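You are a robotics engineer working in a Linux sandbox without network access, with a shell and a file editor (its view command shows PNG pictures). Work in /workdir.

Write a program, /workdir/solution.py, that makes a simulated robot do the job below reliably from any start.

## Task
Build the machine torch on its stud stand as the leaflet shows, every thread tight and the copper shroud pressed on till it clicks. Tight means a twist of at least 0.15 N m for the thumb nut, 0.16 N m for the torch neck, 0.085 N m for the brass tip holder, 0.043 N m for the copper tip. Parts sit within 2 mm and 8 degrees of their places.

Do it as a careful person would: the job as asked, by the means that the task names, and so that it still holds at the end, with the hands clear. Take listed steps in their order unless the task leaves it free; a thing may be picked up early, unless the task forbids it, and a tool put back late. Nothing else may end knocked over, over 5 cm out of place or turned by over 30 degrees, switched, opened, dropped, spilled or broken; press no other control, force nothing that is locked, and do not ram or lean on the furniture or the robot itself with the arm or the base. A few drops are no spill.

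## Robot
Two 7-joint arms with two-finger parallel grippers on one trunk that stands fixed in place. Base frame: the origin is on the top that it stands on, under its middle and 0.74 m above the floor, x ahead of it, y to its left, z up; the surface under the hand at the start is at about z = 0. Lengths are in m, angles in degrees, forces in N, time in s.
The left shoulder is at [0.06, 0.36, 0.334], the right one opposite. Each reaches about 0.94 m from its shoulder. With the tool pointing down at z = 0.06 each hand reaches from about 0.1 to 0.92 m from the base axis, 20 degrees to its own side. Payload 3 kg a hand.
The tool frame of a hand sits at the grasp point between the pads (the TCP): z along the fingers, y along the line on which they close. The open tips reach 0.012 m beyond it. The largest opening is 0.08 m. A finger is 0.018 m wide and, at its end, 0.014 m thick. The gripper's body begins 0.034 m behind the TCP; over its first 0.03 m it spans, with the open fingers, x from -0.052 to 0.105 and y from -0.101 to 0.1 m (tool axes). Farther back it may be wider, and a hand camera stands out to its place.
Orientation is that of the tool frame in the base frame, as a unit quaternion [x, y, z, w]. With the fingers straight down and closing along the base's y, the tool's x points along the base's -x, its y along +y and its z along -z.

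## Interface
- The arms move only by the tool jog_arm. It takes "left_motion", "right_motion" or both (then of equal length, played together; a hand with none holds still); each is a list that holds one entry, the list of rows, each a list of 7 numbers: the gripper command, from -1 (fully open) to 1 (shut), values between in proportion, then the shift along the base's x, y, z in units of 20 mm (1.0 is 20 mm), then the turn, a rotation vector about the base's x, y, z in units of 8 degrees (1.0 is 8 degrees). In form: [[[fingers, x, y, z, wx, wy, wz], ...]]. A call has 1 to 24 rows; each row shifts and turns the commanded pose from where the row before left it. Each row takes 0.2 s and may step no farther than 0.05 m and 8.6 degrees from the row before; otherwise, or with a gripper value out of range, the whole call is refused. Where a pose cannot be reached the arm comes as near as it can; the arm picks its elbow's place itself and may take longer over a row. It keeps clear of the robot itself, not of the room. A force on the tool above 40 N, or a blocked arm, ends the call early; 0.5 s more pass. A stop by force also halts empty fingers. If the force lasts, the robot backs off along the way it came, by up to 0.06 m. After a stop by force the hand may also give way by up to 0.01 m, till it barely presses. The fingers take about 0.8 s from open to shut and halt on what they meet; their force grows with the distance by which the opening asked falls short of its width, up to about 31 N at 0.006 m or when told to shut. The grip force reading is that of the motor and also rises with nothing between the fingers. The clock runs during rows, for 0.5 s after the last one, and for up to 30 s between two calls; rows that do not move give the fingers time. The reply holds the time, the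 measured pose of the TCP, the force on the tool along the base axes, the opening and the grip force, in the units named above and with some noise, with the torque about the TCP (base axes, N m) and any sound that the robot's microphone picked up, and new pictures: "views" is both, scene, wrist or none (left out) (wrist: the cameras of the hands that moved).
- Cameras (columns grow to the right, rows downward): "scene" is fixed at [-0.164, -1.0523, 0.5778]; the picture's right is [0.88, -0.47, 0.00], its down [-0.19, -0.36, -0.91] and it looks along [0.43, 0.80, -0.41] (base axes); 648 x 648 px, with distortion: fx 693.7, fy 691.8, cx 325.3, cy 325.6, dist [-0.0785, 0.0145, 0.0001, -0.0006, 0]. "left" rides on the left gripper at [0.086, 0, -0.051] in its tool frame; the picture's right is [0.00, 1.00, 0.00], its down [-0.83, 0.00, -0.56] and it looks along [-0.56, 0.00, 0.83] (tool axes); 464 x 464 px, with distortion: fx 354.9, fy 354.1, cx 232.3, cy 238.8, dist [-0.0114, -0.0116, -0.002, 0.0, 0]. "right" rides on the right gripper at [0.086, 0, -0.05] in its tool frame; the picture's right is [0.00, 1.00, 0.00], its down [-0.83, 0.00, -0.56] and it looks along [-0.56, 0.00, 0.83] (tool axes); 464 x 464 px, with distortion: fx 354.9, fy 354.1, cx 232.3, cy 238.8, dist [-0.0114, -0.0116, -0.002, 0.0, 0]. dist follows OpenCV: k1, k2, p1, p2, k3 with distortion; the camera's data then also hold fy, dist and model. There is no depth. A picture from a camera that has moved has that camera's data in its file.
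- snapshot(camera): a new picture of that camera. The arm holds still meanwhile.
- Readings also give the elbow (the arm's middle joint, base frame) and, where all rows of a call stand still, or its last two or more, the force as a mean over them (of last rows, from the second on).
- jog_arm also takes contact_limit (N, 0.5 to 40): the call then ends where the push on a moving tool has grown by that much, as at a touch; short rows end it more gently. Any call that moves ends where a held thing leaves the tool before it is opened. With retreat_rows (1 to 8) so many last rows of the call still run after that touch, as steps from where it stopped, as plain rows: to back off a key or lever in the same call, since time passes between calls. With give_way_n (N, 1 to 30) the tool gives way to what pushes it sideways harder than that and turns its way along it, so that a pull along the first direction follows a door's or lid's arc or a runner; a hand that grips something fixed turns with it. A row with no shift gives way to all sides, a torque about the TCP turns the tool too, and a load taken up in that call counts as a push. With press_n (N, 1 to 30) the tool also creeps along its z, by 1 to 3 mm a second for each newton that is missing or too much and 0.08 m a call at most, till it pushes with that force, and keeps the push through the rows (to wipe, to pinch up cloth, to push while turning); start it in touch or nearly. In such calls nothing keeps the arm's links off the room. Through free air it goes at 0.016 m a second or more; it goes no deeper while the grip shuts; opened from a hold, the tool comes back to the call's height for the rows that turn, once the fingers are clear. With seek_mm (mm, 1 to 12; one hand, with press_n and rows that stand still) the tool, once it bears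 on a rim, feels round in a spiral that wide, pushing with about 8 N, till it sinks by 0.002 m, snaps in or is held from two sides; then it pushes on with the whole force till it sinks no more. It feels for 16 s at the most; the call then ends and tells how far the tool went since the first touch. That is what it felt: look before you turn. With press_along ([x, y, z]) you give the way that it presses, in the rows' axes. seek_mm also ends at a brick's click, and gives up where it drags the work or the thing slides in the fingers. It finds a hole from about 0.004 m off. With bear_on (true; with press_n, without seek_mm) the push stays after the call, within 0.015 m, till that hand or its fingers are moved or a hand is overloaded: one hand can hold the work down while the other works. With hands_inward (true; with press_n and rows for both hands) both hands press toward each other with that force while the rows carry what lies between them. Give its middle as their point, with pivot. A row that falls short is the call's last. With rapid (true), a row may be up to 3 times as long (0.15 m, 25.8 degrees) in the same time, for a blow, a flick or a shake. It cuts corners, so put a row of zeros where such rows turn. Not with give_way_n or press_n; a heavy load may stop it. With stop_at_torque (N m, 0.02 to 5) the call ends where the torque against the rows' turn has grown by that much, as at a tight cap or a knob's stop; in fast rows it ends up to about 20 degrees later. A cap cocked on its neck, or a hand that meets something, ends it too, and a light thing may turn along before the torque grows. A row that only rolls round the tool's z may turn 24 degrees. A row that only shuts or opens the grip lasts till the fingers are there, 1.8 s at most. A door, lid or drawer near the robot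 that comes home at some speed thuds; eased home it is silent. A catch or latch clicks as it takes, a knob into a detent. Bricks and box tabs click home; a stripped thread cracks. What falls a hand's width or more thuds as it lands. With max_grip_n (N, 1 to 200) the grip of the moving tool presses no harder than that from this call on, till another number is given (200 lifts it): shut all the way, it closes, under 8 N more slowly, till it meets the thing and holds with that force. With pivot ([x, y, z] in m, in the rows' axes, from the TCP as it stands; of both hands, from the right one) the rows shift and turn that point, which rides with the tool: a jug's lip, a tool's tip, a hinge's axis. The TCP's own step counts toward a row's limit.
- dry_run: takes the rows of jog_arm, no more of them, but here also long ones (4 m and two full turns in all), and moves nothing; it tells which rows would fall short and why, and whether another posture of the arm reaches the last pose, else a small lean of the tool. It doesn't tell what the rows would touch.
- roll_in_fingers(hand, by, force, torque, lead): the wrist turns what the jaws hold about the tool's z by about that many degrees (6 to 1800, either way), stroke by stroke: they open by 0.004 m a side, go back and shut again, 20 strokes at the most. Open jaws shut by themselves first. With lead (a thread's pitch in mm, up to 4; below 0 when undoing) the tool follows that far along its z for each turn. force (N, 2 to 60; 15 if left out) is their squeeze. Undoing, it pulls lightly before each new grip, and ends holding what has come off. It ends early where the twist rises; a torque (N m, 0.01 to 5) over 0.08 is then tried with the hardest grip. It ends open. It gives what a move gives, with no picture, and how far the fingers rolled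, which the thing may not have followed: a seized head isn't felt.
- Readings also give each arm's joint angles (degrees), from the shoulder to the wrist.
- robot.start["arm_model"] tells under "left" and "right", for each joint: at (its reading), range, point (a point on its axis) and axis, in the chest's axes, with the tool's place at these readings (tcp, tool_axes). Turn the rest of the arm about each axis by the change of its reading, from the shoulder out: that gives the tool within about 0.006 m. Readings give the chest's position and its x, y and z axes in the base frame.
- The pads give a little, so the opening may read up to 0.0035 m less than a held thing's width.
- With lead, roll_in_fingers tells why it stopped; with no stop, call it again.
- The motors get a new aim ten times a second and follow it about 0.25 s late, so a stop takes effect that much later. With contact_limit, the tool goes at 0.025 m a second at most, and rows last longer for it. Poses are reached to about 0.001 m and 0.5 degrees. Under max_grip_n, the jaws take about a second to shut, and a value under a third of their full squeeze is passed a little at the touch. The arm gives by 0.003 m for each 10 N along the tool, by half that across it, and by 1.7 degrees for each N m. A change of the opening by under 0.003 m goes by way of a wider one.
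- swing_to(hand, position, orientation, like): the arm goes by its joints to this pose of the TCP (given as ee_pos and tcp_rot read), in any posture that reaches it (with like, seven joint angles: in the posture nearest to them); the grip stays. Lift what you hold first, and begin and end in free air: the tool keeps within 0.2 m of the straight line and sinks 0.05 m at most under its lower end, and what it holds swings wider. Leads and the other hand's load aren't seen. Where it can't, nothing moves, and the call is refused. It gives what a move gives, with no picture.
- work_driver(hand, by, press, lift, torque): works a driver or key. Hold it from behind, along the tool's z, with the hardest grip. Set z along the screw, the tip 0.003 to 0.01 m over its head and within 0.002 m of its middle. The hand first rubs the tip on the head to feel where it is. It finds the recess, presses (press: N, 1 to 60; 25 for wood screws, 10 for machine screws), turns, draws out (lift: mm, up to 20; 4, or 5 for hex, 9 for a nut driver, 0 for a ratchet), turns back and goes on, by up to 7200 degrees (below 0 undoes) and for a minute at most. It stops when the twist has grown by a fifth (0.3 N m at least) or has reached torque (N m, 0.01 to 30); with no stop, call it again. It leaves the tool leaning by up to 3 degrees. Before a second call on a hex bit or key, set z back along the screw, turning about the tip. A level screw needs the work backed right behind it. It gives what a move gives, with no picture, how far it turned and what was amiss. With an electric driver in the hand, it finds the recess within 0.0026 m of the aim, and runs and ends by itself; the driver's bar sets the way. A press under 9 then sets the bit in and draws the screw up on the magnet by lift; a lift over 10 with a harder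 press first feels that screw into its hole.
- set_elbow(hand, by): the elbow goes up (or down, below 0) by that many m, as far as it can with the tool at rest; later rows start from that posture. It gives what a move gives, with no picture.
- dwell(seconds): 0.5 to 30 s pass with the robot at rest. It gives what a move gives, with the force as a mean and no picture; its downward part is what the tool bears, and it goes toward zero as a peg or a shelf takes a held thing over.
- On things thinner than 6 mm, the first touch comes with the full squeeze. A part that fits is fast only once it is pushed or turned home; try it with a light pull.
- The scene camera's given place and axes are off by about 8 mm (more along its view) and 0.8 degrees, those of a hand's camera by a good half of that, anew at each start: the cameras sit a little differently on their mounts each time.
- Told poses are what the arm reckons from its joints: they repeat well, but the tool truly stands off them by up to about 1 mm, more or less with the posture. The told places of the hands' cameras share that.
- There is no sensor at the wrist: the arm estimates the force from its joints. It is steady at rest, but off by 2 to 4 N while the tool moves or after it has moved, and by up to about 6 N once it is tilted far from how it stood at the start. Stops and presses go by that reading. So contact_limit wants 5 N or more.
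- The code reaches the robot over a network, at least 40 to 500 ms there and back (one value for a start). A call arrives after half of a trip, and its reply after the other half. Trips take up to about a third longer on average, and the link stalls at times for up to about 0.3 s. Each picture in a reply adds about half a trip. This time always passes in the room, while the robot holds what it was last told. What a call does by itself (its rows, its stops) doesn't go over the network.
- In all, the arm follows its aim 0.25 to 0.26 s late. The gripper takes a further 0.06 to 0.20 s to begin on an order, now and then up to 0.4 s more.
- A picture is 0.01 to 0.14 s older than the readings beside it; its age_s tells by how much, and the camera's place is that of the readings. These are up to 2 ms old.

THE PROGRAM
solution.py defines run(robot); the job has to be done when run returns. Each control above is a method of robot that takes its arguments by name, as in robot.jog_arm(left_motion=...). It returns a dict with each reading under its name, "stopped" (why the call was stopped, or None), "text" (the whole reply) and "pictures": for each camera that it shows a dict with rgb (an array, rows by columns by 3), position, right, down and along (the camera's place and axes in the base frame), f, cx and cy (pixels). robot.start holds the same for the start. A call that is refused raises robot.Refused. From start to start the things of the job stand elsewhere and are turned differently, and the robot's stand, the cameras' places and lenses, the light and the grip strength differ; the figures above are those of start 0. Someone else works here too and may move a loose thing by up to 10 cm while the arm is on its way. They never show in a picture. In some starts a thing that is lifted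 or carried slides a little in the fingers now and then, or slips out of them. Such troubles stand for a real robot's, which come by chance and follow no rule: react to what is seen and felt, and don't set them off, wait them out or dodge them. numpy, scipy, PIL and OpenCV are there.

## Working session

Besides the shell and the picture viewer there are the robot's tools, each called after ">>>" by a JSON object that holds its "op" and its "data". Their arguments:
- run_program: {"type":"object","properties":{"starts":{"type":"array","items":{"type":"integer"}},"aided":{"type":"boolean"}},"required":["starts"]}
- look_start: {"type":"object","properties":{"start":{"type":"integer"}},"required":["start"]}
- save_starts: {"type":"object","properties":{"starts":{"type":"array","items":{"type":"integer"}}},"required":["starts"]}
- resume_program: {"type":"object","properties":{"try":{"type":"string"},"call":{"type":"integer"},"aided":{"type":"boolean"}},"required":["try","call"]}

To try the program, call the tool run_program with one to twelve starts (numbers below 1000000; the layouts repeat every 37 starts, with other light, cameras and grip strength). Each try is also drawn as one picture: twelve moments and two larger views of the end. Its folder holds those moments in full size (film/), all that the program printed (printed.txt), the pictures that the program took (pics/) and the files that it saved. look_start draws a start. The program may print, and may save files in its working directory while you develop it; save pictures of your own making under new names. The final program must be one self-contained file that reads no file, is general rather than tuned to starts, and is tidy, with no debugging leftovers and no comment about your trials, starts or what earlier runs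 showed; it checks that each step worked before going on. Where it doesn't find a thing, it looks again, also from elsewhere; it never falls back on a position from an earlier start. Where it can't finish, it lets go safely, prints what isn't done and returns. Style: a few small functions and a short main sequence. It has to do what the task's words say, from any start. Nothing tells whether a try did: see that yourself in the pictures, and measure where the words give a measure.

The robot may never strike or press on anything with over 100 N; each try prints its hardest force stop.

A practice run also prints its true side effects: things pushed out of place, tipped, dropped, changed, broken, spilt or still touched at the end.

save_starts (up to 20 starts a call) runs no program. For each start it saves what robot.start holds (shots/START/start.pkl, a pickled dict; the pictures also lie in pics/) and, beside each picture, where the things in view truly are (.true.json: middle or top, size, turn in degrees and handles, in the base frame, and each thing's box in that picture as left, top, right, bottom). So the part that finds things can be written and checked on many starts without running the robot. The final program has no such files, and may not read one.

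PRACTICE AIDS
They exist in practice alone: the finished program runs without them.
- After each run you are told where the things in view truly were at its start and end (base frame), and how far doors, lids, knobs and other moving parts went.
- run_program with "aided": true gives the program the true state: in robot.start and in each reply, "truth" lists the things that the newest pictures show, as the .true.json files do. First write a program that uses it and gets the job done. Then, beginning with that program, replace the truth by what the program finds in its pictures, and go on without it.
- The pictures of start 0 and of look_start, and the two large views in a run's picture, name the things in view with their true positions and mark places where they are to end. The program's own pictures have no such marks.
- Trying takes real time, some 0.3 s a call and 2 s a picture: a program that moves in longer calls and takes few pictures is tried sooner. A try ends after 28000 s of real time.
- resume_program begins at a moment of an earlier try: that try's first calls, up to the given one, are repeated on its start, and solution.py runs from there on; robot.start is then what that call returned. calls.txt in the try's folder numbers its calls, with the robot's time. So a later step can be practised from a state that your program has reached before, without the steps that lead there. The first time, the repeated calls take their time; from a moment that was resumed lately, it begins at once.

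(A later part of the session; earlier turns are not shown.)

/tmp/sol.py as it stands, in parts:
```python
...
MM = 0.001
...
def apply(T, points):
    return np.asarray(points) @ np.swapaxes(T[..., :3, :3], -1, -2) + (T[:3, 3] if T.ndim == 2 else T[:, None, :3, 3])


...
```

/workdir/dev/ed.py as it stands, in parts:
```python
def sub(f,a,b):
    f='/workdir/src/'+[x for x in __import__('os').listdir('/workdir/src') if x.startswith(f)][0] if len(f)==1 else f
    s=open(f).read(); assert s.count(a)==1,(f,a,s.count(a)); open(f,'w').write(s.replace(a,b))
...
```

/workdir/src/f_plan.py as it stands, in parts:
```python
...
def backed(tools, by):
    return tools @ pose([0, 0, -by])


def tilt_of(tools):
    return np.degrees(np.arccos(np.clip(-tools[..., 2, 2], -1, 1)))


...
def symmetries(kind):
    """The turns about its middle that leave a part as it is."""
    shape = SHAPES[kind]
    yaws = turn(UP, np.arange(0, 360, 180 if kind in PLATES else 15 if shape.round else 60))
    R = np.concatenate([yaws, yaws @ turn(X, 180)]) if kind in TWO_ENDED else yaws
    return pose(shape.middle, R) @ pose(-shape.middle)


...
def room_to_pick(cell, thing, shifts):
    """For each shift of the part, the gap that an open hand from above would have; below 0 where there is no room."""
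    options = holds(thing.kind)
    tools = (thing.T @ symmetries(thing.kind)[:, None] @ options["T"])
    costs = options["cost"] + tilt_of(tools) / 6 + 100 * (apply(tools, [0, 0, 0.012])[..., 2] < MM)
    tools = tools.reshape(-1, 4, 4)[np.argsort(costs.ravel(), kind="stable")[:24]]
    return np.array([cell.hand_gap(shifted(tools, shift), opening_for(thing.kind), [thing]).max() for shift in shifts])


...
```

```bash
cd /workdir; cat src/h_build.py; cat dev/main.py; cat mk.sh; cat dev/ed.py
```

```text
# ------------------------------------------------------------------ the torch

@dataclass(frozen=True)
class Thread:
    start: float   # the height in mm at which the part rests on it, not yet turned
    pitch: float
    tight: float   # N m
    tool: float    # the height of the tool over the part's bottom, in mm


@dataclass(frozen=True)
class Step:
    """A part, what it is aimed by, and the heights in mm at which its bottom begins to go on and ends."""
    kind: str
    base: str
    entry: float
    seat: float
    x: float = 0
    y: float = 0
    thread: Thread = None

    def pose(self, cell, height=None):
        return cell.built[0].T @ pose(np.array([self.x, self.y, self.seat if height is None else height]) * MM)

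    def place(self, cell):
        end = self.seat if self.thread is None else self.thread.start
        turns = pose(R=turn(UP, np.arange(0, 360, 15))) if self.kind == "brass tip holder" else symmetries(self.kind)
        base = next((thing for thing in cell.built if thing.kind == self.base), cell.built[0])
        return Place(self.pose(cell, end) @ turns, (self.entry - end) * MM, base)


STEPS = [
    Step("insulating plate", "stand", 84.7, 21.9),
    Step("spring housing", "stand", 84.7, 29.8),
    *[Step("die spring", "spring housing", 45.8, 34, x, y) for x, y in POCKETS],
    Step("neck plate", "stand", 84.7, 46),
    *[Step("thumb nut", "neck plate", 84.7, 67.8, x, 0, Thread(74.3, 1.0, 0.15, 17.5)) for x in STUDS],
    Step("torch neck", "neck plate", 83.5, 72.1, thread=Thread(78.4, 2.0, 0.16, 66)),
    Step("insulator ring", "torch neck", 156, 140.2),
    Step("brass tip holder", "torch neck", 156, 148.7, thread=Thread(152.9, 1.25, 0.085, 20)),
    Step("gas diffuser", "brass tip holder", 172.7, 148.8),
    Step("copper tip", "torch neck", 172.7, 166, thread=Thread(169.4, 1.0, 0.043, 21)),
    Step("copper shroud", "torch neck", 195, 139.8),
]
STROKE = 240   # degrees that the wrist turns in one go


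def roll(arm, degrees, pitch=0.0, step=24, **options):
    """Turns the tool about its own axis, clockwise for degrees above 0, following a thread of that pitch."""
    n, z = max(1, math.ceil(abs(degrees) / step)), arm.aim[:3, 2]
    row = [1 - arm.opening / 0.04, *(z * pitch * MM * degrees / 360 / n / 0.02).tolist(), *(z * degrees / n / 8).tolist()]
    return arm.jog([row] * n, **options)


class Screwing:
    """Screws a part home that rests on its thread, stroke by stroke, watching it go down."""

    def __init__(self, cell, part, step):
        self.cell, self.part, self.thread = cell, part, step.thread
        self.arm = max(cell.arms, key=lambda arm: np.linalg.norm(part.middle - arm.foot))
        self.hold = pose([0, 0, self.thread.tool * MM], DOWN)
        self.others = cell.around(part)
        self.seat, self.travel = step.pose(cell)[2, 3], (step.thread.start - step.seat) * MM
        self.start, self.heights = None, []

    def come_down(self):
        """Brings the open hand round the part, with the wrist wound back."""
        arm, part = self.arm, self.part
        arm.other.make_room(part.middle)
        arm.set_fingers(opening_for(part.kind))
        poses = part.T @ symmetries(part.kind)
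        index, Q = arm.chain.postures(backed(poses @ self.hold, STANDOFF), ELBOWS[:1] + [10, 0, -15, 0, 0, 0, 0])
        k = np.argmin(np.abs(arm.chain.wound(Q) - 42))
        if not arm.travel(Q[k]):
            raise Mishap(f"the hand finds no way to the {part.kind}")
        part.T = poses[index[k]]
        close_in(arm, home_in(arm, part, self.hold, self.others))
        self.start = arm.T
        note('   come_down', arm.q.round(), 'height', round((part.T[2, 3] - self.seat) * 1000, 2))

    def wind_back(self):
        """Opens the fingers, turns back, measures the part's height, and gets ready to grip it again."""
        arm, part = self.arm, self.part
        arm.set_fingers(opening_for(part.kind))
        roll(arm, 60 - (turn_of(arm.T[:3, :3] @ self.start[:3, :3].T) @ self.start[:3, 2] + 60) % 360)
        view = look(arm)
        seen = track(part, [view], (0.15, 0.15, 1.2, 0.001, 0.001, 0.001 if part.shape.round else 20), self.others)
        note('   stroke height', round((seen.T[2, 3] - self.seat) * 1000, 2), round(seen.score, 2), arm.q.round(), off_truth(self.cell, seen))
        if not in_sight(seen, view, self.others):
            raise Mishap(f"the {part.kind} has come off its thread")
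        part.T = min(seen.T @ symmetries(part.kind), key=lambda T: apart(T @ self.hold, self.start)[1] + 1000 * (
            arm.chain.wound(arm.q) + turn_of((T @ self.hold)[:3, :3] @ arm.T[:3, :3].T) @ arm.T[:3, 2] < 5))
        self.heights.append(np.clip(part.T[2, 3] - self.seat, -2 * MM, min(self.heights) + MM))
        part.T[2, 3] = self.seat + self.heights[-1]
        if abs(arm.q[2]) > 45:
            arm.back_off(STANDOFF)
            self.come_down()
        else:
            arm.reach(part.T @ self.hold)

    def gain(self, strokes):
        """How many strokes' worth the part has sunk in the last so many."""
        before = self.heights[-1 - strokes] if len(self.heights) > strokes else np.inf
        return (before - self.heights[-1]) / (self.thread.pitch * MM * STROKE / 360)

    def run_down(self):
        """Turns the part with a light grip till it is on its seat and sinks no more."""
        self.heights = [self.part.T[2, 3] - self.seat]
        low = max(min(2.5 * MM, 0.55 * self.travel), self.heights[0] - 0.7 * self.travel)
        while self.gain(3) > 1.3 or self.heights[-1] > low:
            if self.gain(7) < 1:
                raise Mishap(f"the {self.part.kind} does not run down its thread")
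            self.arm.set_fingers(0, max_grip_n=14)
            roll(self.arm, STROKE, self.thread.pitch, **({"press_n": 5} if self.gain(3) < 1.3 else {}))
            self.wind_back()

    def tighten(self):
        """Turns on with a firm grip till the twist is over the least, and then till the fingers slip."""
        arm = self.arm
        for _ in range(4):
            arm.set_fingers(0, max_grip_n=FIRM)
            reply = roll(arm, 120, step=5, stop_at_torque=self.thread.tight + 0.025)
            note('   twist', reply["stopped"], reply[arm.side + "_moment"])
            if "torque" in str(reply["stopped"]):
                roll(arm, 90, step=5)
                arm.set_fingers(opening_for(self.part.kind))
                return
            self.wind_back()
        raise Mishap(f"the {self.part.kind} does not get tight")

    def finish(self):
        self.come_down()
        self.run_down()
        self.tighten()
        self.arm.back_off(0.015, speed=0.3)
        self.arm.back_off(0.045)
        self.part.T = track(self.part, [look(self.arm)], (0.3, 0.3, 0.5, 0.001, 0.001, 20), self.others).T


def press_home(arm):
    """Presses the shroud on till it clicks."""
    for force in (12, 25):
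        arm.jog(STILL * 2, press_n=force, press_along=[0, 0, -1])
        if arm.cell.clicked:
            return
    raise Mishap("the copper shroud does not click")


def check_placed(cell, step, views):
    """Makes sure that the part in work is at its place, by the views at hand or else from two other sides."""
    part, others = cell.in_work, cell.around(cell.in_work)
    highest = 3 * MM if step.thread is None else (step.thread.start - step.seat + 2.5) * MM
    for closer in [False] * bool(views) + [True]:
        views = views_round(cell, part.middle, 0.145 + part.shape.size) if closer else views
        seen = track(part, views, (0.4 + closer, 0.4 + closer, 3, 2, 2, 1), others)
        off = seen.T[:3, 3] - (as_seen(cell, step.place(cell).base, views) @ step.pose(cell))[:3, 3]
        note('   in place', round(seen.score, 2), (off * 1000).round(1), round(angle(seen.axis, UP), 1), off_truth(cell, seen))
        if seen.score > SURE and np.linalg.norm(off[:2]) < 4 * MM and -3.5 * MM < off[2] < highest and angle(seen.axis, UP) < 7:
            return
    sights = [(view, view.unexplained(others)) for view in views]
    middles = [seen.T @ pose(part.shape.middle), step.pose(cell) @ pose(part.shape.middle, turn(X, 180))]
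    seen = settle_on(part.kind, middles + list(climb(part.kind, part.middle, sights, others)), views, others)
    cell.in_work, cell.last_seen = None, part.middle * [1, 1, 0]
    part.T, part.score = seen.T, seen.score
    if seen.score < LIKELY:
        cell.things.remove(part)
    raise Mishap(f"the {part.kind} is not in its place")


def set_in(cell, step):
    """Fetches the step's part and leaves it on its place. Gives the arm that did it."""
    place = step.place(cell)
    arm, seat = put(fetch(cell, find(cell, step.kind), place.seats), place)
    if step.kind == "copper shroud":
        press_home(arm)
    let_go(arm)
    cell.in_work = Thing(step.kind, seat if seat[2, 2] > 0 else seat @ symmetries(step.kind)[-1])
    cell.things.append(cell.in_work)
    return arm


def mount(cell, step):
    """Does one step of the leaflet. After a mishap it goes on with a part that is on already."""
    views = [] if cell.in_work else [look(set_in(cell, step))]
    part = cell.in_work
    check_placed(cell, step, views)
    if step.thread:
        Screwing(cell, part, step).finish()
    part.T[:3, 3], cell.in_work = step.pose(cell)[:3, 3], None
    cell.built.append(part)


def recover(cell):
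    """Gets both hands empty and into free air."""
    for arm in cell.arms:
        if arm.load is None and arm.margin(arm.q)[0] < 0:
            arm.set_fingers(max(arm.gap + 6 * MM, arm.opening))
            arm.back_off(0.06)
    for arm in cell.arms:
        if arm.load is not None:
            put_away(arm)


def persist(cell, job, *arguments):
    """Does the job, with new tries after mishaps."""
    for cell.mishaps in range(12):
        try:
            if cell.mishaps:
                recover(cell)
            return job(cell, *arguments)
        except (Mishap, cell.robot.Refused) as mishap:
            print("trying again:", mishap)
            note('MISHAP', mishap)
    raise Failed("too many mishaps")


def shut_in_later(cell, thing):
    """Whether the loose part is shut in, or would be much harder to get at beside what is built before it."""
    if cell.built[0].distance(thing.middle[None], 0.2)[0] > 0.11 and cell.elbow_room(thing.middle) > 0.15:
        return False
    steps = STEPS[:max(i for i, step in enumerate(STEPS) if step.kind == thing.kind) + 1]
    seats, loose, things = steps[-1].place(cell).seats, cell.loose, cell.things
    now = plan_pick(cell, thing, seats, loose)
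    cell.things = things + [Thing(step.kind, step.pose(cell)) for step in steps[:-1]]
    later = plan_pick(cell, thing, seats, loose)
    cell.things = things
    return now is None or later is None or later[0] > now[0] + 5


def clear_the_stand(cell):
    """Sets aside the parts that stand too near the stand or the robot."""
    for thing in sorted(cell.loose, key=lambda thing: -thing.box[1][2]):
        if thing in cell.things and shut_in_later(cell, thing):
            note('ASIDE', thing.kind, thing.middle.round(3))
            put_away(fetch(cell, thing))


def get_bearings(cell):
    """Finds the leaflet, the stand, the boards and the parts, keeping high over the table till then."""
    clutter = Thing("clutter", pose([0.3, 0, 0]))
    cell.things = [clutter, Thing("leaflet's strip", pose([0.57, 0, 0]))]
    leaflet = read_leaflet(cell)
    cell.things = [clutter, leaflet]
    known, views = [leaflet] + [Thing("robot's foot", pose(arm.foot)) for arm in cell.arms], []
    for offset in (0, 0.08):
        if any(lacking(kind, known) for kind in FIXTURES + PARTS):
            views += survey(cell, offset)
            add_fixtures(views, known)
            take_stock(views, known)
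    cell.things, cell.built = known, [thing for thing in known if thing.kind == "stand"]
    if not cell.built:
        raise Failed("the stand is not in sight")


def stand_clear(cell):
    """Takes both hands, empty, away from the work."""
    try:
        recover(cell)
        for arm in cell.arms:
            arm.make_room(cell.built[0].middle if cell.built else 0.4 * X)
    except (Failed, Mishap) as failure:
        print("the hands may not be clear:", failure)


def run(robot):
    cell = Cell(robot)
    try:
        get_bearings(cell)
        persist(cell, clear_the_stand)
        for step in STEPS:
            persist(cell, mount, step)
        print("the torch is built")
    except Failed as failure:
        print(f"stopped: {failure}. Not done:", ", ".join(step.kind for step in STEPS[max(0, len(cell.built) - 1):]))
    stand_clear(cell)

RESUME=None
_run=run; _persist=persist; _Cell=Cell
def persist(cell,job,*a):
    if RESUME and not a and len(cell.built)>1: return
    if a and STEPS.index(a[0])<len(cell.built)-1: return
    checkpoint(cell,job.__name__+' '+(a[0].kind if a else '')+f' cpu={_tm.process_time():.0f}')
    if not a:
        for t in cell.things: note('  THING',t.kind,round(t.score,2),(t.middle*1000).round(1),round(angle(t.axis,UP)),off_truth(type('C',(),{'readings':robot_start}),t))
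    return _persist(cell,job,*a)
def run(robot):
    global get_bearings
    globals()['robot_start']=robot.start; robot=Logged(robot,RESUME[1] if RESUME else 0)
    if RESUME:
        old=restore(robot,*RESUME)[0]
        def get_bearings(cell):
            cell.__dict__.update(old.__dict__)
            for a in cell.arms: a.cell=cell
        Cell.__init__=lambda s,r:None
    try: _run(robot)
    except Exception: note('CRASH',_tb.format_exc()); raise
    note('END',f'cpu={_tm.process_time():.0f}')
#!/bin/bash
# no argument: /tmp/sol.py for offline use; with dev/main.py: solution.py for tries
cd /workdir; cat src/*.py dev/harness.py > /tmp/sol.py; python3 -m py_compile /tmp/sol.py
[ -n "$1" ] && cat /tmp/sol.py "$@" > solution.py; true
def sub(f,a,b):
    f='/workdir/src/'+[x for x in __import__('os').listdir('/workdir/src') if x.startswith(f)][0] if len(f)==1 else f
    s=open(f).read(); assert s.count(a)==1,(f,a,s.count(a)); open(f,'w').write(s.replace(a,b))
def put(f,start,end,new):
    "replaces from start up to (not including) end"
    f='/workdir/src/'+[x for x in __import__('os').listdir('/workdir/src') if x.startswith(f)][0]
    s=open(f).read(); assert s.count(start)==1,(f,start,s.count(start)); i=s.index(start); j=s.index(end,i+1) if end else len(s); open(f,'w').write(s[:i]+new+s[j:])
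```

```bash
cd /workdir; cat src/a_geom.py; cat src/e_eyes.py
```

```text
"""Builds the machine torch on its stud stand, by the leaflet's twelve steps."""
import math
from dataclasses import dataclass, replace
from functools import cached_property, lru_cache
from itertools import islice

import cv2
import numpy as np
from scipy.optimize import least_squares
from scipy.spatial.transform import Rotation

X, Y, UP = np.eye(3)
MM = 0.001


class Failed(Exception):
    """The job cannot go on."""


class Mishap(Exception):
    """Something went wrong that another try may put right."""


# ------------------------------------------------------------------ geometry

def unit(v):
    v = np.asarray(v, float)
    return v / np.maximum(np.linalg.norm(v, axis=-1, keepdims=True), 1e-12)


def turn(axis, degrees):
    """Rotation matrices, for one angle or many."""
    return Rotation.from_rotvec(unit(axis) * np.asarray(degrees, float)[..., None], degrees=True).as_matrix()


def turn_of(R):
    """The rotation vector of R, in degrees."""
    return Rotation.from_matrix(R).as_rotvec(degrees=True)


def angle(a, b):
    return math.degrees(math.acos(np.clip(unit(a) @ unit(b), -1, 1)))


def shortest_turn(a, b):
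    axis = np.cross(a, b)
    if np.linalg.norm(axis) < 1e-9:
        axis = np.cross(a, [0.3, 0.5, 0.8])
    return turn(axis, angle(a, b))


def heading(degrees):
    return np.array([math.cos(math.radians(degrees)), math.sin(math.radians(degrees)), 0.0])


def pose(p=(0, 0, 0), R=np.eye(3)):
    """Poses as 4 by 4 matrices, one or many."""
    T = np.zeros(np.broadcast_shapes(np.shape(p)[:-1], np.shape(R)[:-2]) + (4, 4))
    T[..., :3, :3], T[..., :3, 3], T[..., 3, 3] = R, p, 1
    return T


def frame(p, z, x):
    """The pose at p with the given z axis and its x axis as near to x as can be."""
    z = unit(z)
    y = unit(np.cross(z, x))
    return pose(p, np.column_stack([np.cross(y, z), y, z]))


def inv(T):
    return np.linalg.inv(T)


def apply(T, points):
    return np.asarray(points) @ np.swapaxes(T[..., :3, :3], -1, -2) + (T[:3, 3] if T.ndim == 2 else T[:, None, :3, 3])


def shifted(T, by):
    return pose(T[..., :3, 3] + by, T[..., :3, :3])


def nudged(T, step):
    """T shifted by step[:3] and turned about its own origin by step[3:] (radians)."""
    return pose(T[:3, 3] + step[:3], cv2.Rodrigues(np.asarray(step[3:], float))[0] @ T[:3, :3])


def apart(A, B):
    """Distance and angle between two poses."""
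    return np.linalg.norm(A[:3, 3] - B[:3, 3]), np.linalg.norm(turn_of(A[:3, :3] @ B[:3, :3].T))


def grid(*axes):
    """All combinations of the values, one to a row."""
    return np.stack(np.meshgrid(*axes, indexing="ij"), -1).reshape(-1, len(axes))

# ------------------------------------------------------------------ looking

CAMERA = frame([0.0861, 0, -0.0501], [-0.5626, 0, 0.8267], [0, 1, 0])   # in the tool frame


def sight(bearing, dip):
    return heading(bearing) * math.cos(math.radians(dip)) - UP * math.sin(math.radians(dip))


def viewpoint(target, bearing, dip, distance, roll=0):
    """The tool pose whose camera looks at the target along that bearing and dip."""
    along = sight(bearing, dip)
    return frame(target - distance * along, along, turn(along, roll) @ heading(bearing + 90)) @ inv(CAMERA)


def look(arm):
    """A picture of the arm's camera, with the robot's own parts masked."""
    view = View(arm.cell.call("snapshot", camera=arm.side)["pictures"][arm.side], arm)
    bodies = [each.body(each.q, each.gap, each.T) for each in arm.cell.arms]
    P = np.vstack([middles[0] for middles, _ in bodies] + [POST_BALLS[:, :3]])
    radii = np.concatenate([radii for _, radii in bodies] + [POST_BALLS[:, 3]])
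    local = apply(inv(view.T), P)
    for i in np.argsort(-local[:, 2]):
        (x, y, depth), radius = local[i], radii[i]
        if depth > 1.3 * radius and max(abs(x), abs(y)) < 0.7 * depth + radius:
            centre = view.project(P[i]).round().astype(int).tolist()
            cv2.circle(view.robot, centre, round((radius + MM) * view.focal[0] / depth), round(depth / MM), -1)
    return view


def marks(view):
    """Rays (camera frame) and descriptors of the marks of print in the view."""
    green = cv2.GaussianBlur(view.rgb[..., 1].astype(np.float32), (0, 0), 0.7)
    grey = np.clip(green * 150 / np.percentile(green, 90), 0, 255).astype(np.uint8)
    points, descriptors = cv2.SIFT_create(contrastThreshold=0.02, enable_precise_upscale=True).detectAndCompute(
        grey, (view.robot == 9999).astype(np.uint8))
    if len(points) < 2:
        return np.zeros((0, 3)), np.zeros((0, 128), np.float32)
    return view.rays([p.pt for p in points]), descriptors


def shared_marks(a, b):
    """Rays of the marks on one plane that both views show."""
    pairs = [(m[0].queryIdx, m[0].trainIdx) for m in cv2.BFMatcher().knnMatch(a[1], b[1], k=2)
             if len(m) == 2 and m[0].distance < 0.75 * m[1].distance]
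    if len(pairs) < 20:
        return np.zeros((2, 0, 3))
    rays = np.array([a[0][[i for i, _ in pairs]], b[0][[j for _, j in pairs]]])
    good = cv2.findHomography(rays[0, :, :2].copy(), rays[1, :, :2].copy(), cv2.RANSAC, 1 / 355)[1][:, 0] > 0
    return rays[:, good & (good.sum() >= 18)]


def solve_print(views, matches, arms):
    """Corrects the cameras' mounts so that the print lies on one plane in all views. Gives its points and normal."""
    def on_plane(x):
        mounts = {arm: nudged(np.eye(4), x[6 * k:6 * k + 6]) for k, arm in enumerate(arms)}
        cameras = [view.told @ mounts[view.arm] for view in views]
        points, errors = [], [x[:12] / np.tile(np.repeat([0.01, 0.02], 3), 2)]
        for i, j, (a, b) in matches:
            rays, eye = a @ cameras[i][:3, :3].T, cameras[i][:3, 3]
            points.append(eye + rays * ((1 - eye @ x[12:]) / (rays @ x[12:]))[:, None])
            seen = apply(inv(cameras[j]), points[-1])
            errors.append(355 * (seen[:, :2] / seen[:, 2:] - b[:, :2]).ravel() * min(1, 6 / math.sqrt(len(a))))
        return np.concatenate(errors), np.vstack(points), mounts

    x = least_squares(lambda x: on_plane(x)[0], np.r_[np.zeros(12), 1.9, 0, -1], loss="soft_l1", x_scale="jac").x
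    _, points, mounts = on_plane(x)
    for arm in arms:
        arm.mount = mounts[arm]
    for view in views:
        view.T = view.told @ view.arm.mount
    return points, unit(x[12:])


def read_leaflet(cell):
    """Both cameras look at the leaflet from all round: that tells how they sit on the hands, and where it stands."""
    views, found, matches = [], [], []
    target = np.array([0.58, 0.0, 0.12])
    for arm in cell.arms:
        arm.other.make_room(target)
        outward = np.sign(arm.foot[1])
        for bearing, dip, distance, roll, aside in ((0, 40, 0.42, 0, 0), (-25, 40, 0.40, 70, 0), (10, 45, 0.27, 0, 0.08),
                                                    (-35, 45, 0.30, -70, -0.08), (0, 50, 0.26, 90, -0.08),
                                                    (20, 40, 0.38, -90, 0.05), (-10, 62, 0.3, 180, 0)):
            goals = [viewpoint(target + [0, aside * outward, 0], bearing * outward, dip + more, distance + back, roll * outward)
                     for more in (0, 10, 20) for back in (0, 0.05, 0.1)]
            if arm.go_to_any(goals, np.arange(9) / 2) is None:
                continue
            views.append(look(arm))
            found.append(marks(views[-1]))
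            matches += [(len(found) - 1, j, shared_marks(found[-1], found[j])) for j in range(len(found) - 1)]
            matches = [match for match in matches if match[2].size]
            if len(views) <= 3 and matches:
                rays = matches[-1][2][0] @ views[matches[-1][0]].T[:3, :3].T
                eye = views[matches[-1][0]].eye
                target[1] = np.median(eye[1] + rays[:, 1] * (target[0] - eye[0]) / rays[:, 0])
    if any(sum(views[i].arm is arm for i, _, _ in matches) < 4 for arm in cell.arms):
        raise Failed("the leaflet is not in sight")
    points, normal = solve_print(views, matches, cell.arms)
    across = unit(np.cross(UP, normal))
    middle = np.median(points, axis=0)
    middle += across * (np.percentile(points @ across, [0.5, 99.5]).mean() - middle @ across)
    slope = np.cross(normal, across)
    return Thing("leaflet", frame(middle + slope * (0.13 - middle[2]) / slope[2], normal, slope))


def table_colour(views):
    """The commonest colour in the views."""
    rgb = np.concatenate([view.rgb[:340:4, ::4].reshape(-1, 3) for view in views]) + 1.0
    colour = np.median(rgb, axis=0)
    for tolerance in (0.3, 0.15, 0.1, 0.07):
        off = np.log(rgb / colour)
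        colour = np.median(rgb[(np.ptp(off, axis=1) < tolerance) & (np.abs(off[:, 1]) < 0.4)], axis=0)
    return colour


def look_at(arm, target, bearing, dip, distance):
    """A view of the target from about that side, as a list; empty if the arm finds no place for it."""
    options = grid(np.array([0, -25, 25]), np.array([0, -12, 12]), np.array([0, 0.04]), np.arange(0, 360, 45))
    goals = [viewpoint(target, bearing + b, dip + d, distance + back, roll) for b, d, back, roll in options]
    return [] if arm.go_to_any(goals, np.abs(options) @ [0.04, 0.08, 20, 0]) is None else [look(arm)]


def survey(cell, offset=0.0):
    """Pictures of the whole table top, in two rows."""
    stops = [(0.39, y, 0) for y in (0.08, 0.24, 0.4, 0.56)] + [(0.22, y, 180) for y in (0.64, 0.48, 0.32, 0.16, 0)]
    views = []
    for arm in sorted(cell.arms, key=lambda arm: -arm.q[0]):
        arm.other.make_room(arm.foot * 0.2 + 0.3 * X)
        own = [view for x, y, bearing in stops
               for view in look_at(arm, np.array([x, y * np.sign(arm.foot[1]) + offset, 0.01]), bearing, 66, 0.29)]
        arm.white = table_colour(own) if arm.white is None else arm.white
        views += own
    return views


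def look_across(arm):
    """A view with the hand rolled to one side, as a list; empty if there is no room for that."""
    q, aim = arm.q, arm.aim
    for degrees in (80, -80, 45, -45):
        aside = q + degrees * np.eye(7)[6]
        if arm.chain.slack(aside) > 4 and arm.margin(aside)[0] > -0.014 and arm.leg_is_clear(q, aside) and arm.travel(aside):
            view = look(arm)
            arm.travel(q)
            arm.slide(aim)
            return [view]
    return []


def views_round(cell, point, distance, count=2, others=()):
    """Pictures of the point from different sides, taken by the arm that is best placed for it."""
    options = grid(np.arange(0, 360, 30), np.array([54, 66, 78]), np.array([0, 0.04, 0.12]), np.array([0, 180]))
    goals = np.array([viewpoint(point, bearing, dip, distance + back, roll) for bearing, dip, back, roll in options])
    probes = point + 0.01 * np.vstack([np.eye(3), -np.eye(3)[:2]])
    costs = options @ [0, 0.04, 25, 0.005] + [6 * hidden(probes, (goal @ CAMERA)[:3, 3], others).mean() for goal in goals]
    views, free = [], np.ones(len(options), bool)
    for arm in sorted(cell.arms, key=lambda arm: arm.unease(point)):
        arm.other.make_room(point)
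        while len(views) < count and (k := arm.go_to_any(goals[free], costs[free])) is not None:
            views.append(look(arm))
            free &= np.abs((options[:, 0] - options[free][k, 0] + 180) % 360 - 180) > 75
        if len(views) == count:
            break
    return views


def refresh(cell, views, target=None):
    """Brings what is known of the loose parts up to date with the views."""
    for thing in sorted(cell.loose, key=lambda thing: thing is not target):
        others = cell.around(thing)
        middles = [thing.T @ pose(thing.shape.middle)]
        if thing is target:
            middles += list(climb(thing.kind, thing.middle, [(view, view.unexplained(others)) for view in views], others))
        elif sum(view.outline(thing, others)[-1] > 0.6 for view in views) < 2:
            continue
        seen = settle_on(thing.kind, middles, views, others)
        if thing is target and seen.score < 0.45:
            rivals = candidates(thing.kind, views, [other for other in cell.things if other is not thing], 3)
            rivals = [rival for rival in rivals if np.linalg.norm(rival.middle - thing.middle) < 0.04 + thing.shape.size]
            seen = max([seen] + rivals, key=lambda option: option.score)
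        if thing is target:
            seen = right_way_round(seen, views, others)
        note('   refresh', thing.kind, thing is target, round(seen.score, 2), (seen.middle * 1000).round(1), ((seen.middle - thing.middle) * 1000).round(1), round(angle(seen.axis, UP)), off_truth(cell, seen))
        if seen.score > (LIKELY if thing is target else FAINT):
            thing.T, thing.score = grounded(seen), seen.score
        else:
            cell.things.remove(thing)
            cell.mistaken.append(thing)
            cell.last_seen = thing.middle * [1, 1, 0]
    take_stock(views, cell.things, cell.mistaken)


def inspect(cell, thing):
    """Measures a loose part from close by."""
    views = views_round(cell, thing.middle, 0.145 + thing.shape.size, 2, cell.around(thing))
    if len(views) < 2:
        raise Mishap(f"no hand gets a view of the {thing.kind}")
    refresh(cell, views, thing)
    if thing not in cell.things:
        raise Mishap(f"the {thing.kind} is not where it was")
```

```bash
cd /workdir; cat src/d_arm.py
```

```text
# ------------------------------------------------------------------ arms

def balls(xs, ys, zs, r):
    return [(x * MM, y * MM, z * MM, r * MM) for x in xs for y in ys for z in zs]


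HAND_BALLS = np.array(
    balls((-9, 9), range(-88, 89, 16), (-46,), 13) + balls((0,), range(-80, 81, 20), (-62, -82), 23)
    + balls((-41,), (-12, 0, 12), (-44, -56), 13) + balls((92,), (0,), (-56,), 24) + balls((55,), (0,), (-74,), 14)
    + balls((0,), (0,), (-130, -165, -200, -240), 47) + balls((0,), (-60, 60), (-123,), 30))
FINGER_BALLS = np.array(
    balls((-6, 0, 6), (3, 7, 11), (9,), 3) + balls((-8, 0, 8), (0.5,), (11.5,), 0.5) + balls((-5, 5), (4, 10), (3, -4), 4.3)
    + balls((-4, 4), (12,), (-13,), 6.5) + balls((-4, 4), (16,), (-21,), 6.5) + balls((-4, 4), (20,), (-29,), 6.5))
POST_BALLS = np.array(balls((0,), (0,), (20, 60), 50) + balls((50,), (0,), (80,), 35)
                      + [ball for z in range(100, 800, 30) for ball in balls((12 - 0.22 * z,), (0,), (z,), 26)])
LINK_RADII = np.array([90, 98, 74, 74, 62, 62, 62, 60, 60, 60, 60, 60, 58, 58, 58, 43, 43, 43, 53, 56]) * MM
GUARD = 0.014   # the robot lets its parts come no nearer to each other
TRUNK_LINKS, WRIST_LINKS = 10, 15   # balls before the first never meet the table; the hand may meet them
ELBOWS = np.array([[-0.7 * bend, 15, bend, 120, 0, 50, 0] for bend in (0, -35, 35, -75, 75)]
                  + [[side * 10, 25, side * 10, 150, side * 145, -10, 0] for side in (-1, 1)])   # wrist turned over


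def gripper_balls(gap):
    finger = FINGER_BALLS + [0, gap / 2, 0, 0]
    return np.vstack([finger, finger * [1, -1, 1, 1], HAND_BALLS])


SHY = 0.01 * (np.abs(gripper_balls(0)[:, 1]) > 0.07)   # the robot keeps the ends of a hand that much farther from itself


def ball_gap(a, ra, b, rb):
    """The least gap between two sets of balls, for each posture of a batch."""
    square = (a * a).sum(-1)[..., :, None] + (b * b).sum(-1)[..., None, :] - 2 * a @ np.swapaxes(b, -1, -2)
    return (np.sqrt(np.maximum(square, 0)) - ra[:, None] - rb).min(axis=(-1, -2))


class Chain:
    """The kinematics of one arm, for batches of postures (joint angles in degrees)."""

    def __init__(self, model, chest):
        self.zero = np.array(model["at"])
        self.low, self.high = np.array(model["range"]).T
        self.points = apply(chest, model["point"])
        self.axes = unit(np.array(model["axis"]) @ chest[:3, :3].T)
        x, _, z = np.array(model["tool_axes"])
        self.tool = chest @ frame(model["tcp"], z, x)
        self.clockwise = np.sign(self.axes[6] @ self.tool[:3, 2])   # the way in which the last joint does up a thread

    def forward(self, Q):
        """Tool poses, joint points and joint axes."""
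        turns = np.radians(np.atleast_2d(Q) - self.zero)[:, :, None, None]
        T = np.tile(np.eye(4), (len(turns), 1, 1))
        points, axes = [], []
        for i, (point, axis) in enumerate(zip(self.points, self.axes)):
            points.append(T[:, :3, :3] @ point + T[:, :3, 3])
            axes.append(T[:, :3, :3] @ axis)
            K = np.zeros((4, 4))
            K[:3, :3], K[:3, 3] = np.cross(np.eye(3), axis), np.cross(point, axis)
            T = T @ (np.eye(4) + np.sin(turns[:, i]) * K + (1 - np.cos(turns[:, i])) * (K @ K))
        return T @ self.tool, np.stack(points, 1), np.stack(axes, 1)

    def solve(self, goals, Q, rounds=4, free=False):
        """Postures near Q that reach the goals, and which of them do. If free, the last joint may wrap round."""
        Q = np.array(Q, float)
        for i in range(rounds + 1):
            T, points, axes = self.forward(Q)
            twist = Rotation.from_matrix(goals[:, :3, :3] @ np.swapaxes(T[:, :3, :3], 1, 2)).as_rotvec()
            error = np.hstack([goals[:, :3, 3] - T[:, :3, 3], 0.3 * twist])
            if i == rounds:
                break
            J = np.concatenate([np.cross(axes, T[:, None, :3, 3] - points), 0.3 * axes], axis=2)
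            eased = J * np.array([1, 1, 0.05 if free else 1, 1, 1, 1, 1])[:, None]
            square = np.swapaxes(J, 1, 2) @ eased + 1e-4 * np.eye(6)
            step = np.degrees(eased @ np.linalg.solve(square, error[..., None]))[..., 0]
            Q += step * np.minimum(1, 35 / np.maximum(np.abs(step).max(1, keepdims=True), 1e-9))
            Q[:, :6] = np.clip(Q[:, :6], self.low[:6] + 2, self.high[:6] - 2)
        if free:
            middle = (self.low[6] + self.high[6]) / 2
            Q[:, 6] = (Q[:, 6] - middle + 180) % 360 - 180 + middle
        return Q, (np.linalg.norm(error, axis=1) < 0.4 * MM) & (self.slack(Q) > 1.5)

    def slack(self, Q):
        return np.minimum(Q - self.low, self.high - Q).min(-1)

    def wound(self, Q):
        """How far the last joint has gone clockwise from its stop."""
        return (Q[..., 6] - (self.low[6] if self.clockwise > 0 else self.high[6])) * self.clockwise

    def postures(self, goals, seeds=ELBOWS):
        """Postures for each goal, one from each seed that leads there: (index of the goal, posture)."""
        index = np.repeat(np.arange(len(goals)), len(seeds))
        wrist = goals[index, :3, 3] - 0.2 * goals[index, :3, 2] - self.points[1]
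        Q = np.tile(seeds, (len(goals), 1))
        Q[:, 0] += np.degrees(np.arctan2(wrist[:, 1], wrist[:, 0])) * self.axes[0, 2]
        T = self.forward(Q)[0]
        x = np.einsum("nij,ni->nj", T[:, :3, :3], goals[index, :3, 0])
        Q[:, 6] += np.degrees(np.arctan2(x[:, 1], x[:, 0])) * self.clockwise
        Q, good = self.solve(goals[index], Q, rounds=18, free=True)
        return index[good], Q[good]

    def links(self, Q):
        """Tool poses and the middles of the balls that stand for the links, from the foot to the wrist."""
        T, P, A = self.forward(Q)
        shoulder, upper, elbow, wrist = P[:, 1], P[:, 2], P[:, 3], P[:, 5]
        fore = wrist + ((elbow - wrist) * A[:, 4]).sum(1, keepdims=True) * A[:, 4]
        foot, aside = shoulder * [1, 1, 0], A[:, 5] * self.axes[0, 2]   # the arms are mirror images
        middles = [foot + [0, 0, 0.05], foot + [-0.08, 0, 0.05], foot + 0.14 * UP, foot + 0.21 * UP]
        middles += [shoulder + s * A[:, 1] for s in (-0.07, 0, 0.07)]
        middles += [shoulder + t * (upper - shoulder) for t in (0.35, 0.55, 0.75)]
        middles += [elbow + s * A[:, 3] for s in (-0.055, 0.055)]
        middles += [fore + t * (wrist - fore) for t in (0.15, 0.3, 0.43)]
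        middles += [fore + t * (wrist - fore) + 0.075 * aside for t in (0.55, 0.7, 0.85)]
        middles += [wrist + s * aside for s in (0.08, 0.02)]
        return T, np.stack(middles, 1)


class Arm:
    """One arm: its readings, what it holds, how near it comes to things, and its moves."""

    def __init__(self, cell, side):
        self.cell, self.side = cell, side
        start = cell.readings
        self.chain = Chain(start["arm_model"][side], pose(start["chest position"], np.array(start["chest axes"]).T))
        self.foot = self.chain.points[1] * [1, 1, 0]
        self.aim, self.opening = self.T, self.gap   # what the arm and the fingers were last told
        self.load = None        # the held thing, with its pose in the tool frame
        self.held = 0.0         # the opening of the fingers on it
        self.up = -UP           # the way up in the tool frame, when the load was last measured
        self.mount = np.eye(4)  # the camera's true pose in the frame of its told one
        self.white = None       # the table's colour, as the camera sees it

    def reading(self, name):
        return np.array(self.cell.readings[f"{self.side}_{name}"])

    @property
    def q(self):
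        return self.reading("joint angles")

    @property
    def T(self):
        return pose(self.reading("ee_pos"), Rotation.from_quat(self.reading("tcp_rot")).as_matrix())

    @property
    def gap(self):
        return float(self.reading("finger_gap"))

    @property
    def carried(self):
        """A list of the held thing, as it is in the room."""
        return [] if self.load is None else [Thing(self.load.kind, self.T @ self.load.T)]

    @property
    def other(self):
        return next(arm for arm in self.cell.arms if arm is not self)

    def body(self, Q, gap, tool=None):
        """Middles and radii of the balls of the links and the gripper."""
        T, links = self.chain.links(Q)
        T = T if tool is None else tool[None]
        hand = gripper_balls(gap)
        middles = hand[:, :3] @ np.swapaxes(T[:, :3, :3], 1, 2) + T[:, None, :3, 3]
        return np.concatenate([links, middles], axis=1), np.r_[LINK_RADII, hand[:, 3]]

    def robot_gap(self, Q, opening=None, other_q=None):
        """The gap to the robot's own body, for each posture."""
        P, r = self.body(Q, self.opening if opening is None else opening)
        big = r > 0.012
        big[len(LINK_RADII):len(LINK_RADII) + 2 * len(FINGER_BALLS):6] = True
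        P, r = P[:, big], (r + np.r_[0 * LINK_RADII, SHY])[big]
        theirs, their_r = self.other.body(self.other.q if other_q is None else other_q, self.other.opening)
        fixed, fixed_r = np.vstack([theirs[0, big], POST_BALLS[:, :3]]), np.r_[their_r[big], POST_BALLS[:, 3]]
        own = ball_gap(P[:, :TRUNK_LINKS - 1], r[:TRUNK_LINKS - 1], P[:, WRIST_LINKS + 1:], r[WRIST_LINKS + 1:])
        return np.minimum(own, ball_gap(P[:, 7:], r[7:], fixed, fixed_r))

    def room_gap(self, Q):
        """The gap of the arm and its load to the table and the things on it, for each posture."""
        P, r = self.body(Q, self.opening)
        gap = (self.cell.distance(P[:, TRUNK_LINKS:], (), 0.1) - r[TRUNK_LINKS:]).min(1)
        if self.load is not None:
            corners = apply(self.chain.forward(Q)[0] @ self.load.T, self.load.shape.corners)
            gap = np.minimum(gap, self.cell.distance(corners).min(1))
        return gap

    # -- moves

    def rows(self, goal, speed=1.0):
        shift, twist = goal[:3, 3] - self.aim[:3, 3], turn_of(goal[:3, :3] @ self.aim[:3, :3].T)
        n = max(1, math.ceil(max(np.linalg.norm(shift) / 0.03, np.linalg.norm(twist) / 8) / speed))
        return [[1 - self.opening / 0.04, *(shift / n / 0.02).tolist(), *(twist / n / 8).tolist()]] * n

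    def jog(self, rows, **options):
        for i in range(0, len(rows), 24):
            reply = self.cell.call("jog_arm", **{self.side + "_motion": [rows[i:i + 24]]}, **options)
            step = np.sum(rows[i:i + 24], axis=0)[1:] * np.repeat([0.02, math.radians(8)], 3)
            if "row's line" in str(reply["stopped"]):
                self.aim = shifted(self.aim, unit(step[:3]) * (unit(step[:3]) @ (self.T - self.aim)[:3, 3]))
            elif reply["stopped"] or "press_n" in options or "out of reach" in reply["text"]:
                self.aim = self.T
            else:
                self.aim = nudged(self.aim, step)
            self.check_load(reply)
            if reply["stopped"]:
                break
        return reply

    def check_load(self, reply):
        """After a stop or a change of the opening, feels whether the load is still between the fingers."""
        if self.load is not None and (reply["stopped"] or self.gap < self.held - 3 * MM):
            self.cell.call("jog_arm", **{self.side + "_motion": [[[1, 0, 0, 0, 0, 0, 0]]]})
            if self.gap < 3 * MM:
                kind, self.load, self.cell.last_seen = self.load.kind, None, self.T[:3, 3] * [1, 1, 0]
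                raise Mishap(f"the {kind} slipped out of the fingers")
            if self.gap < self.held - 3 * MM:
                self.held, self.load.T = self.gap, shifted(self.load.T, -0.015 * self.T[2, :3])
                raise Mishap(f"the {self.load.kind} has slid down to a thinner end")

    def slide(self, goal, speed=1.0, **options):
        """Goes straight to the goal."""
        return self.jog(self.rows(goal, speed), **options)

    def reach(self, goal, **options):
        """Goes straight to the goal and makes sure that it got there."""
        if not self.slide(goal, **options)["stopped"] and 1.2 * MM < apart(self.T, goal)[0] < 5 * MM:
            self.aim = self.T
            self.slide(goal, **options)
        if apart(self.T, goal)[0] > 2.5 * MM:
            raise Mishap(f"the {self.side} hand is held up")

    def back_off(self, by, speed=1.0):
        self.slide(self.aim @ pose([0, 0, -by]), speed)

    def set_fingers(self, opening, **options):
        self.opening = float(np.clip(opening, 0, 0.08))
        return self.jog([[1 - self.opening / 0.04, 0, 0, 0, 0, 0, 0]], **options)

    def follow(self, Q, goals, steps=5):
        """The postures in which the arm gets from Q straight to the goals, and which of them it reaches."""
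        T = self.chain.forward(Q)[0]
        twist = Rotation.from_matrix(goals[:, :3, :3] @ np.swapaxes(T[:, :3, :3], 1, 2)).as_rotvec()
        good, trail = np.ones(len(T), bool), []
        for t in np.linspace(0, 1, steps + 1)[1:]:
            between = T + t * (goals - T)
            between[:, :3, :3] = Rotation.from_rotvec(t * twist).as_matrix() @ T[:, :3, :3]
            Q, reached = self.chain.solve(between, np.atleast_2d(Q), rounds=3)
            good &= reached
            trail.append(Q)
        return np.stack(trail, 1), good

    def ways_in(self, goals, starts, opening):
        """Postures at the starts from which the arm goes straight to the goals: (index of the goal, posture, cost)."""
        index, Q = self.chain.postures(goals)
        if not len(Q):
            return index, Q, np.zeros(0)
        trail, good = self.follow(Q, starts[index], 3)
        first, resting = trail[:, -1], self.other.rest(goals[0, :3, 3])
        links = self.chain.links(Q)[1][:, TRUNK_LINKS:]
        room = (self.cell.distance(links, (), 0.1) - LINK_RADII[TRUNK_LINKS:]).min(1)
        near = np.minimum(self.robot_gap(Q, opening, resting), self.robot_gap(first, opening, resting))
        cost = self.effort(first) + np.maximum(0, 12 - self.chain.slack(Q)) / 6 + np.maximum(0, 0.035 - near) * 150
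        good &= (room > 0.008) & (near > GUARD) & (self.chain.slack(Q) > 3)
        return index[good], first[good], cost[good]

    def margin(self, Q, other_q=None):
        """By how much the postures keep clearer than a free move needs."""
        return np.minimum(self.room_gap(Q) - 0.026, self.robot_gap(Q, None, other_q) - 0.024)

    def leg_is_clear(self, a, b):
        Q = np.linspace(a, b, 3 + int(np.abs(b - a).max() / 2.5))
        T = self.chain.forward(Q)[0]
        z, margin = T[:, 2, 3], self.margin(Q)
        from_end = [np.linalg.norm(T[:, :3, 3] - T[i, :3, 3], axis=1) for i in (0, -1)]
        need = np.minimum(0, np.minimum(margin[0] + 0.2 * from_end[0], margin[-1] + 0.2 * from_end[1]) - 0.002)
        return (margin >= need).all() and z.min() > min(z[0], z[-1]) - 0.04

    def stations(self, q):
        """Postures above q, by way of which the arm may leave or reach it."""
        T = self.chain.forward(q)[0][0]
        toward = unit((self.foot + [0.35, 0, 0] - T[:3, 3]) * [1, 1, 0])
        goals = np.array([shifted(T, h * (UP + k * toward)) for h in (0.04, 0.08, 0.14, 0.22, 0.32) for k in (0, 0.6)])
        trail, good = self.follow(np.tile(q, (len(goals), 1)), goals)
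        raised = q - np.outer([8, 16, 30], np.eye(7)[1])
        return [s for s in (*trail[good, -1], *raised) if self.margin(s)[0] > 0 and self.leg_is_clear(q, s)]

    def route(self, goal):
        """Postures that lead to the goal by clear legs, or None. Ways grow from both ends till two of them meet."""
        if self.leg_is_clear(self.q, goal):
            return [goal]
        outs, ins = ([[q]] + [[q, station] for station in self.stations(q)] for q in (self.q, goal))
        pairs = sorted(((i, j) for i in range(len(outs)) for j in range(len(ins))), key=lambda ij: max(ij) + sum(ij))
        for i, j in pairs[1:40]:
            if self.leg_is_clear(outs[i][-1], ins[j][-1]):
                return outs[i][1:] + ins[j][::-1]
        rng, middle = np.random.default_rng(0), (self.q + goal) / 2 * [1, 0, 1, 0, 1, 0, 1] + [0, 0, 0, 100, 0, 70, 0]
        for ways, others in [(outs, ins), (ins, outs)] * 100:
            way = ways[rng.integers(len(ways))]
            via = way[-1] + rng.random() * (rng.random(7) < 0.6) * (middle - way[-1] + rng.normal(0, 30, 7))
            if self.chain.slack(via) > 4 and self.margin(via)[0] > 0 and self.leg_is_clear(way[-1], via):
                ways.append(way + [via])
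                nearest = min(others, key=lambda other: np.abs(other[-1] - via).sum())
                if self.leg_is_clear(via, nearest[-1]):
                    return ways[-1][1:] + nearest[::-1] if ways is outs else nearest[1:] + ways[-1][::-1]
        return None

    def swing_to(self, q):
        """Tells whether the robot agreed to swing to the posture."""
        T = self.chain.forward(q)[0][0]
        try:
            reply = self.cell.call("swing_to", hand=self.side, position=T[:3, 3].tolist(), like=q.tolist(),
                                   orientation=Rotation.from_matrix(T[:3, :3]).as_quat().tolist())
        except self.cell.robot.Refused:
            return False
        self.aim = self.T if reply["stopped"] else T
        self.check_load(reply)
        return True

    def swing(self, end):
        """Goes by its joints straight to the posture, by rows where a swing is refused. Tells whether it got there."""
        legs = math.ceil(np.abs((end - self.q) / [50, 50, 50, 50, 70, 70, 150]).max())
        stops = np.linspace(self.q, end, 4 * legs + 1)[1:]
        while len(stops):
            done = next((n for n in range(min(4, len(stops)), 0, -1) if self.swing_to(stops[n - 1])), 0)
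            goal, stops = self.chain.forward(stops[max(0, done - 1)])[0][0], stops[max(1, done):]
            if not done:
                self.slide(goal)
            if self.cell.readings["stopped"] or apart(self.T, goal)[0] > 0.01:
                return False
        return True

    def travel(self, goal):
        """Swings to the posture by a clear way. Tells whether it got there."""
        route = self.route(goal)
        return route is not None and all(self.swing(end) for end in route)

    def strain(self, Q):
        """What speaks against each posture: a joint near its end, the elbow aside, the wrist turned over."""
        return np.maximum(0, 12 - self.chain.slack(Q)) / 12 + (Q[..., 2] / 60) ** 2 + (Q[..., 4] / 130) ** 2

    def effort(self, Q):
        """The strain of each posture, and the length of the way to it."""
        return self.strain(Q) + np.abs((Q - self.q) * [1, 1, 1, 1, 0.6, 0.6, 0.35]).max(1) / 100

    def go_to_any(self, goals, costs):
        """Travels to the easiest of the goals that is clear. Gives its index, or None."""
        goals = np.array(goals)
        index, Q = self.chain.postures(goals)
        trail, near = self.follow(np.tile(self.q, (len(goals), 1)), goals)
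        index, Q = np.r_[index, np.flatnonzero(near)], np.vstack([Q, trail[near, -1]])
        if not len(Q):
            return None
        cost = self.effort(Q) + np.maximum(0, 0.04 - self.robot_gap(Q)) * 120 + np.asarray(costs)[index]
        cost[self.margin(Q) < -0.008] = np.inf
        for k in np.argsort(cost)[:5]:
            if np.isfinite(cost[k]) and self.travel(Q[k]):
                return index[k]
        return None

    def unease(self, point):
        """How badly the arm is placed for work at the point."""
        reach = np.linalg.norm((point - self.foot)[:2])
        return max(0.36 - reach, 1.5 * (reach - 0.55), 0) + 0.08 * (self.bearing < self.other.bearing)

    @property
    def bearing(self):
        """The way in which the arm points: 0 is straight ahead, below 0 is outward."""
        return self.q[0] + self.q[2]

    def rest(self, point):
        """A posture that is out of the way while the other arm works at the point."""
        toward = math.degrees(math.atan2(point[1] - self.foot[1], point[0] - self.foot[0])) * self.chain.axes[0, 2]
        return np.array([np.clip(toward - 110, -150, -50), 10, 0, 120, 0, 50, -45])

    def make_room(self, point):
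        rest = self.rest(point)
        if np.abs(self.q - rest)[[1, 3, 5]].max() > 12 or self.bearing > rest[0] + 12:
            if not self.travel(np.r_[rest[:6], self.q[6]]) and not self.travel(rest):
                raise Mishap(f"the {self.side} arm finds no way to its resting place")


class Cell:
    """The robot and what is known of the things around it."""

    def __init__(self, robot):
        self.robot, self.readings = robot, dict(robot.start)
        self.things = []        # all that is known to stand on the table
        self.built = []         # of these, the stand and the parts that are in their places
        self.in_work = None     # the part that is on its place but not yet checked or tight
        self.mistaken = []      # what a closer look did not bear out
        self.last_seen = None   # the place where a part went missing
        self.clicked = False    # whether a click was heard since a part began to go on
        self.mishaps = 0
        self.arms = [Arm(self, "left"), Arm(self, "right")]
        feet = [np.column_stack([arm.chain.links(arm.q)[1][0, :4], LINK_RADII[:4]]) for arm in self.arms]
        self.fixed = np.vstack(feet + [POST_BALLS[:16]])   # balls of those parts of the robot that never move

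    def call(self, name, **arguments):
        reply = getattr(self.robot, name)(**arguments)
        self.readings.update(reply)
        self.clicked = "snap" in str(reply.get("heard")) or "click" in str(reply.get("heard")) or self.clicked
        return reply

    @property
    def loose(self):
        return [thing for thing in self.things if thing.kind in PARTS and thing not in self.built]

    def whim(self, count):
        """Random costs that grow with the mishaps of the present step, so that a new try goes another way."""
        return np.random.default_rng(self.mishaps).random(count) * min(self.mishaps, 3)

    def around(self, thing):
        """The other things that are near enough to hide it."""
        return [other for other in self.things
                if other is not thing and other.distance(thing.middle[None], 0.3)[0] < 0.1 + thing.shape.size]

    def hand_gap(self, tools, gap, skip=(), within=0.012):
        """How near a gripper with that opening comes to the table, the things and the robot's base, at each tool pose."""
        hand = gripper_balls(gap)
        P = hand[:, :3] @ np.swapaxes(tools[:, :3, :3], 1, 2) + tools[:, None, :3, 3]
        small = hand[:, 3] < 0.01
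        return np.minimum(within, np.min([
            (self.distance(P[:, small], skip, within + 0.007) - hand[small, 3]).min(1),
            (self.distance(P[:, ~small], skip, within + 0.06) - hand[~small, 3] + 0.04 * hand[~small, 2]).min(1),
            ball_gap(P[:, ~small], (hand[:, 3] + SHY)[~small], self.fixed[:, :3], self.fixed[:, 3]) - GUARD], axis=0))

    def elbow_room(self, P):
        """How far the points are from the nearest of the arms' feet and the post between them, seen from above."""
        return np.min([np.linalg.norm((P - foot)[..., :2], axis=-1) for foot in (self.arms[0].foot, self.arms[1].foot, 0 * X)], axis=0)

    def freedom(self, point):
        """A rating of the elbow room: a standing part needs less of it than one that lies."""
        return np.interp(self.elbow_room(point), [0, 0.155, 0.21], [0, 15.5, 19])

    def distance(self, P, skip=(), within=0.05):
        """How far the points are from the table, the wall behind it and the things."""
        low, high = P.reshape(-1, 3).min(0) - within, P.reshape(-1, 3).max(0) + within
        gaps = [thing.distance(P, within) for thing in self.things
                if thing not in skip and (thing.box[0] < high).all() and (thing.box[1] > low).all()]
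        return np.min(gaps + [P[..., 2], 0.74 - P[..., 0]], axis=0)
```

```bash
cd /workdir; cat > /tmp/e.py <<'EOF'
exec(open('/workdir/dev/ed.py').read())
sub('f','''    tools = (thing.T @ symmetries(thing.kind)[:, None] @ options["T"])
    costs = options["cost"] + tilt_of(tools) / 6 + 100 * (apply(tools, [0, 0, 0.012])[..., 2] < MM)
    tools = tools.reshape(-1, 4, 4)[np.argsort(costs.ravel(), kind="stable")[:24]]
''','''    tools = thing.T @ symmetries(thing.kind)[:, None] @ options["T"]
    costs = options["cost"] + tilt_of(tools) / 6 + 100 * (backed(tools, -0.012)[..., 2, 3] < MM)
    tools = tools.reshape(-1, 4, 4)[np.argsort(costs.ravel(), kind="stable")[:24]]
''')
EOF
python3 /tmp/e.py; ./mk.sh; time python3 /tmp/t.py
```

```text
pushes 3 [[-5.22, 270.0, 0.12], [-0.41, 85.0, 0.12], [0.12, 85.0, 0.08]] 0.7Traceback (most recent call last):
  File "/tmp/t.py", line 14, in <module>
    show(cell,neck)
    ~~~~^^^^^^^^^^^
  File "/tmp/t.py", line 7, in show
    p=plan_shove(cell,t); print(p and (p[0].side,p[1].round(),p[2][:3,3].round(3),p[2][:3,2].round(2),p[2][:3,0].round(2),p[3].round(3)),round(time.process_time()-t0,1))
  File "/tmp/sol.py", line 1740, in plan_shove
    tools, costs = push_tools(thing, bearing)
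                   ~~~~~~~~~~^^^^^^^^^^^^^^^^
  File "/tmp/sol.py", line 1723, in push_tools
    rises = [2.5] + [14] * (top - bottom > 0.018)   # the second clears a board
                    ~~~~~^~~~~~~~~~~~~~~~~~~~~~~~
TypeError: can't multiply sequence by non-int of type 'numpy.bool'

real	0m2.124s
user	0m1.993s
sys	0m0.102s
```

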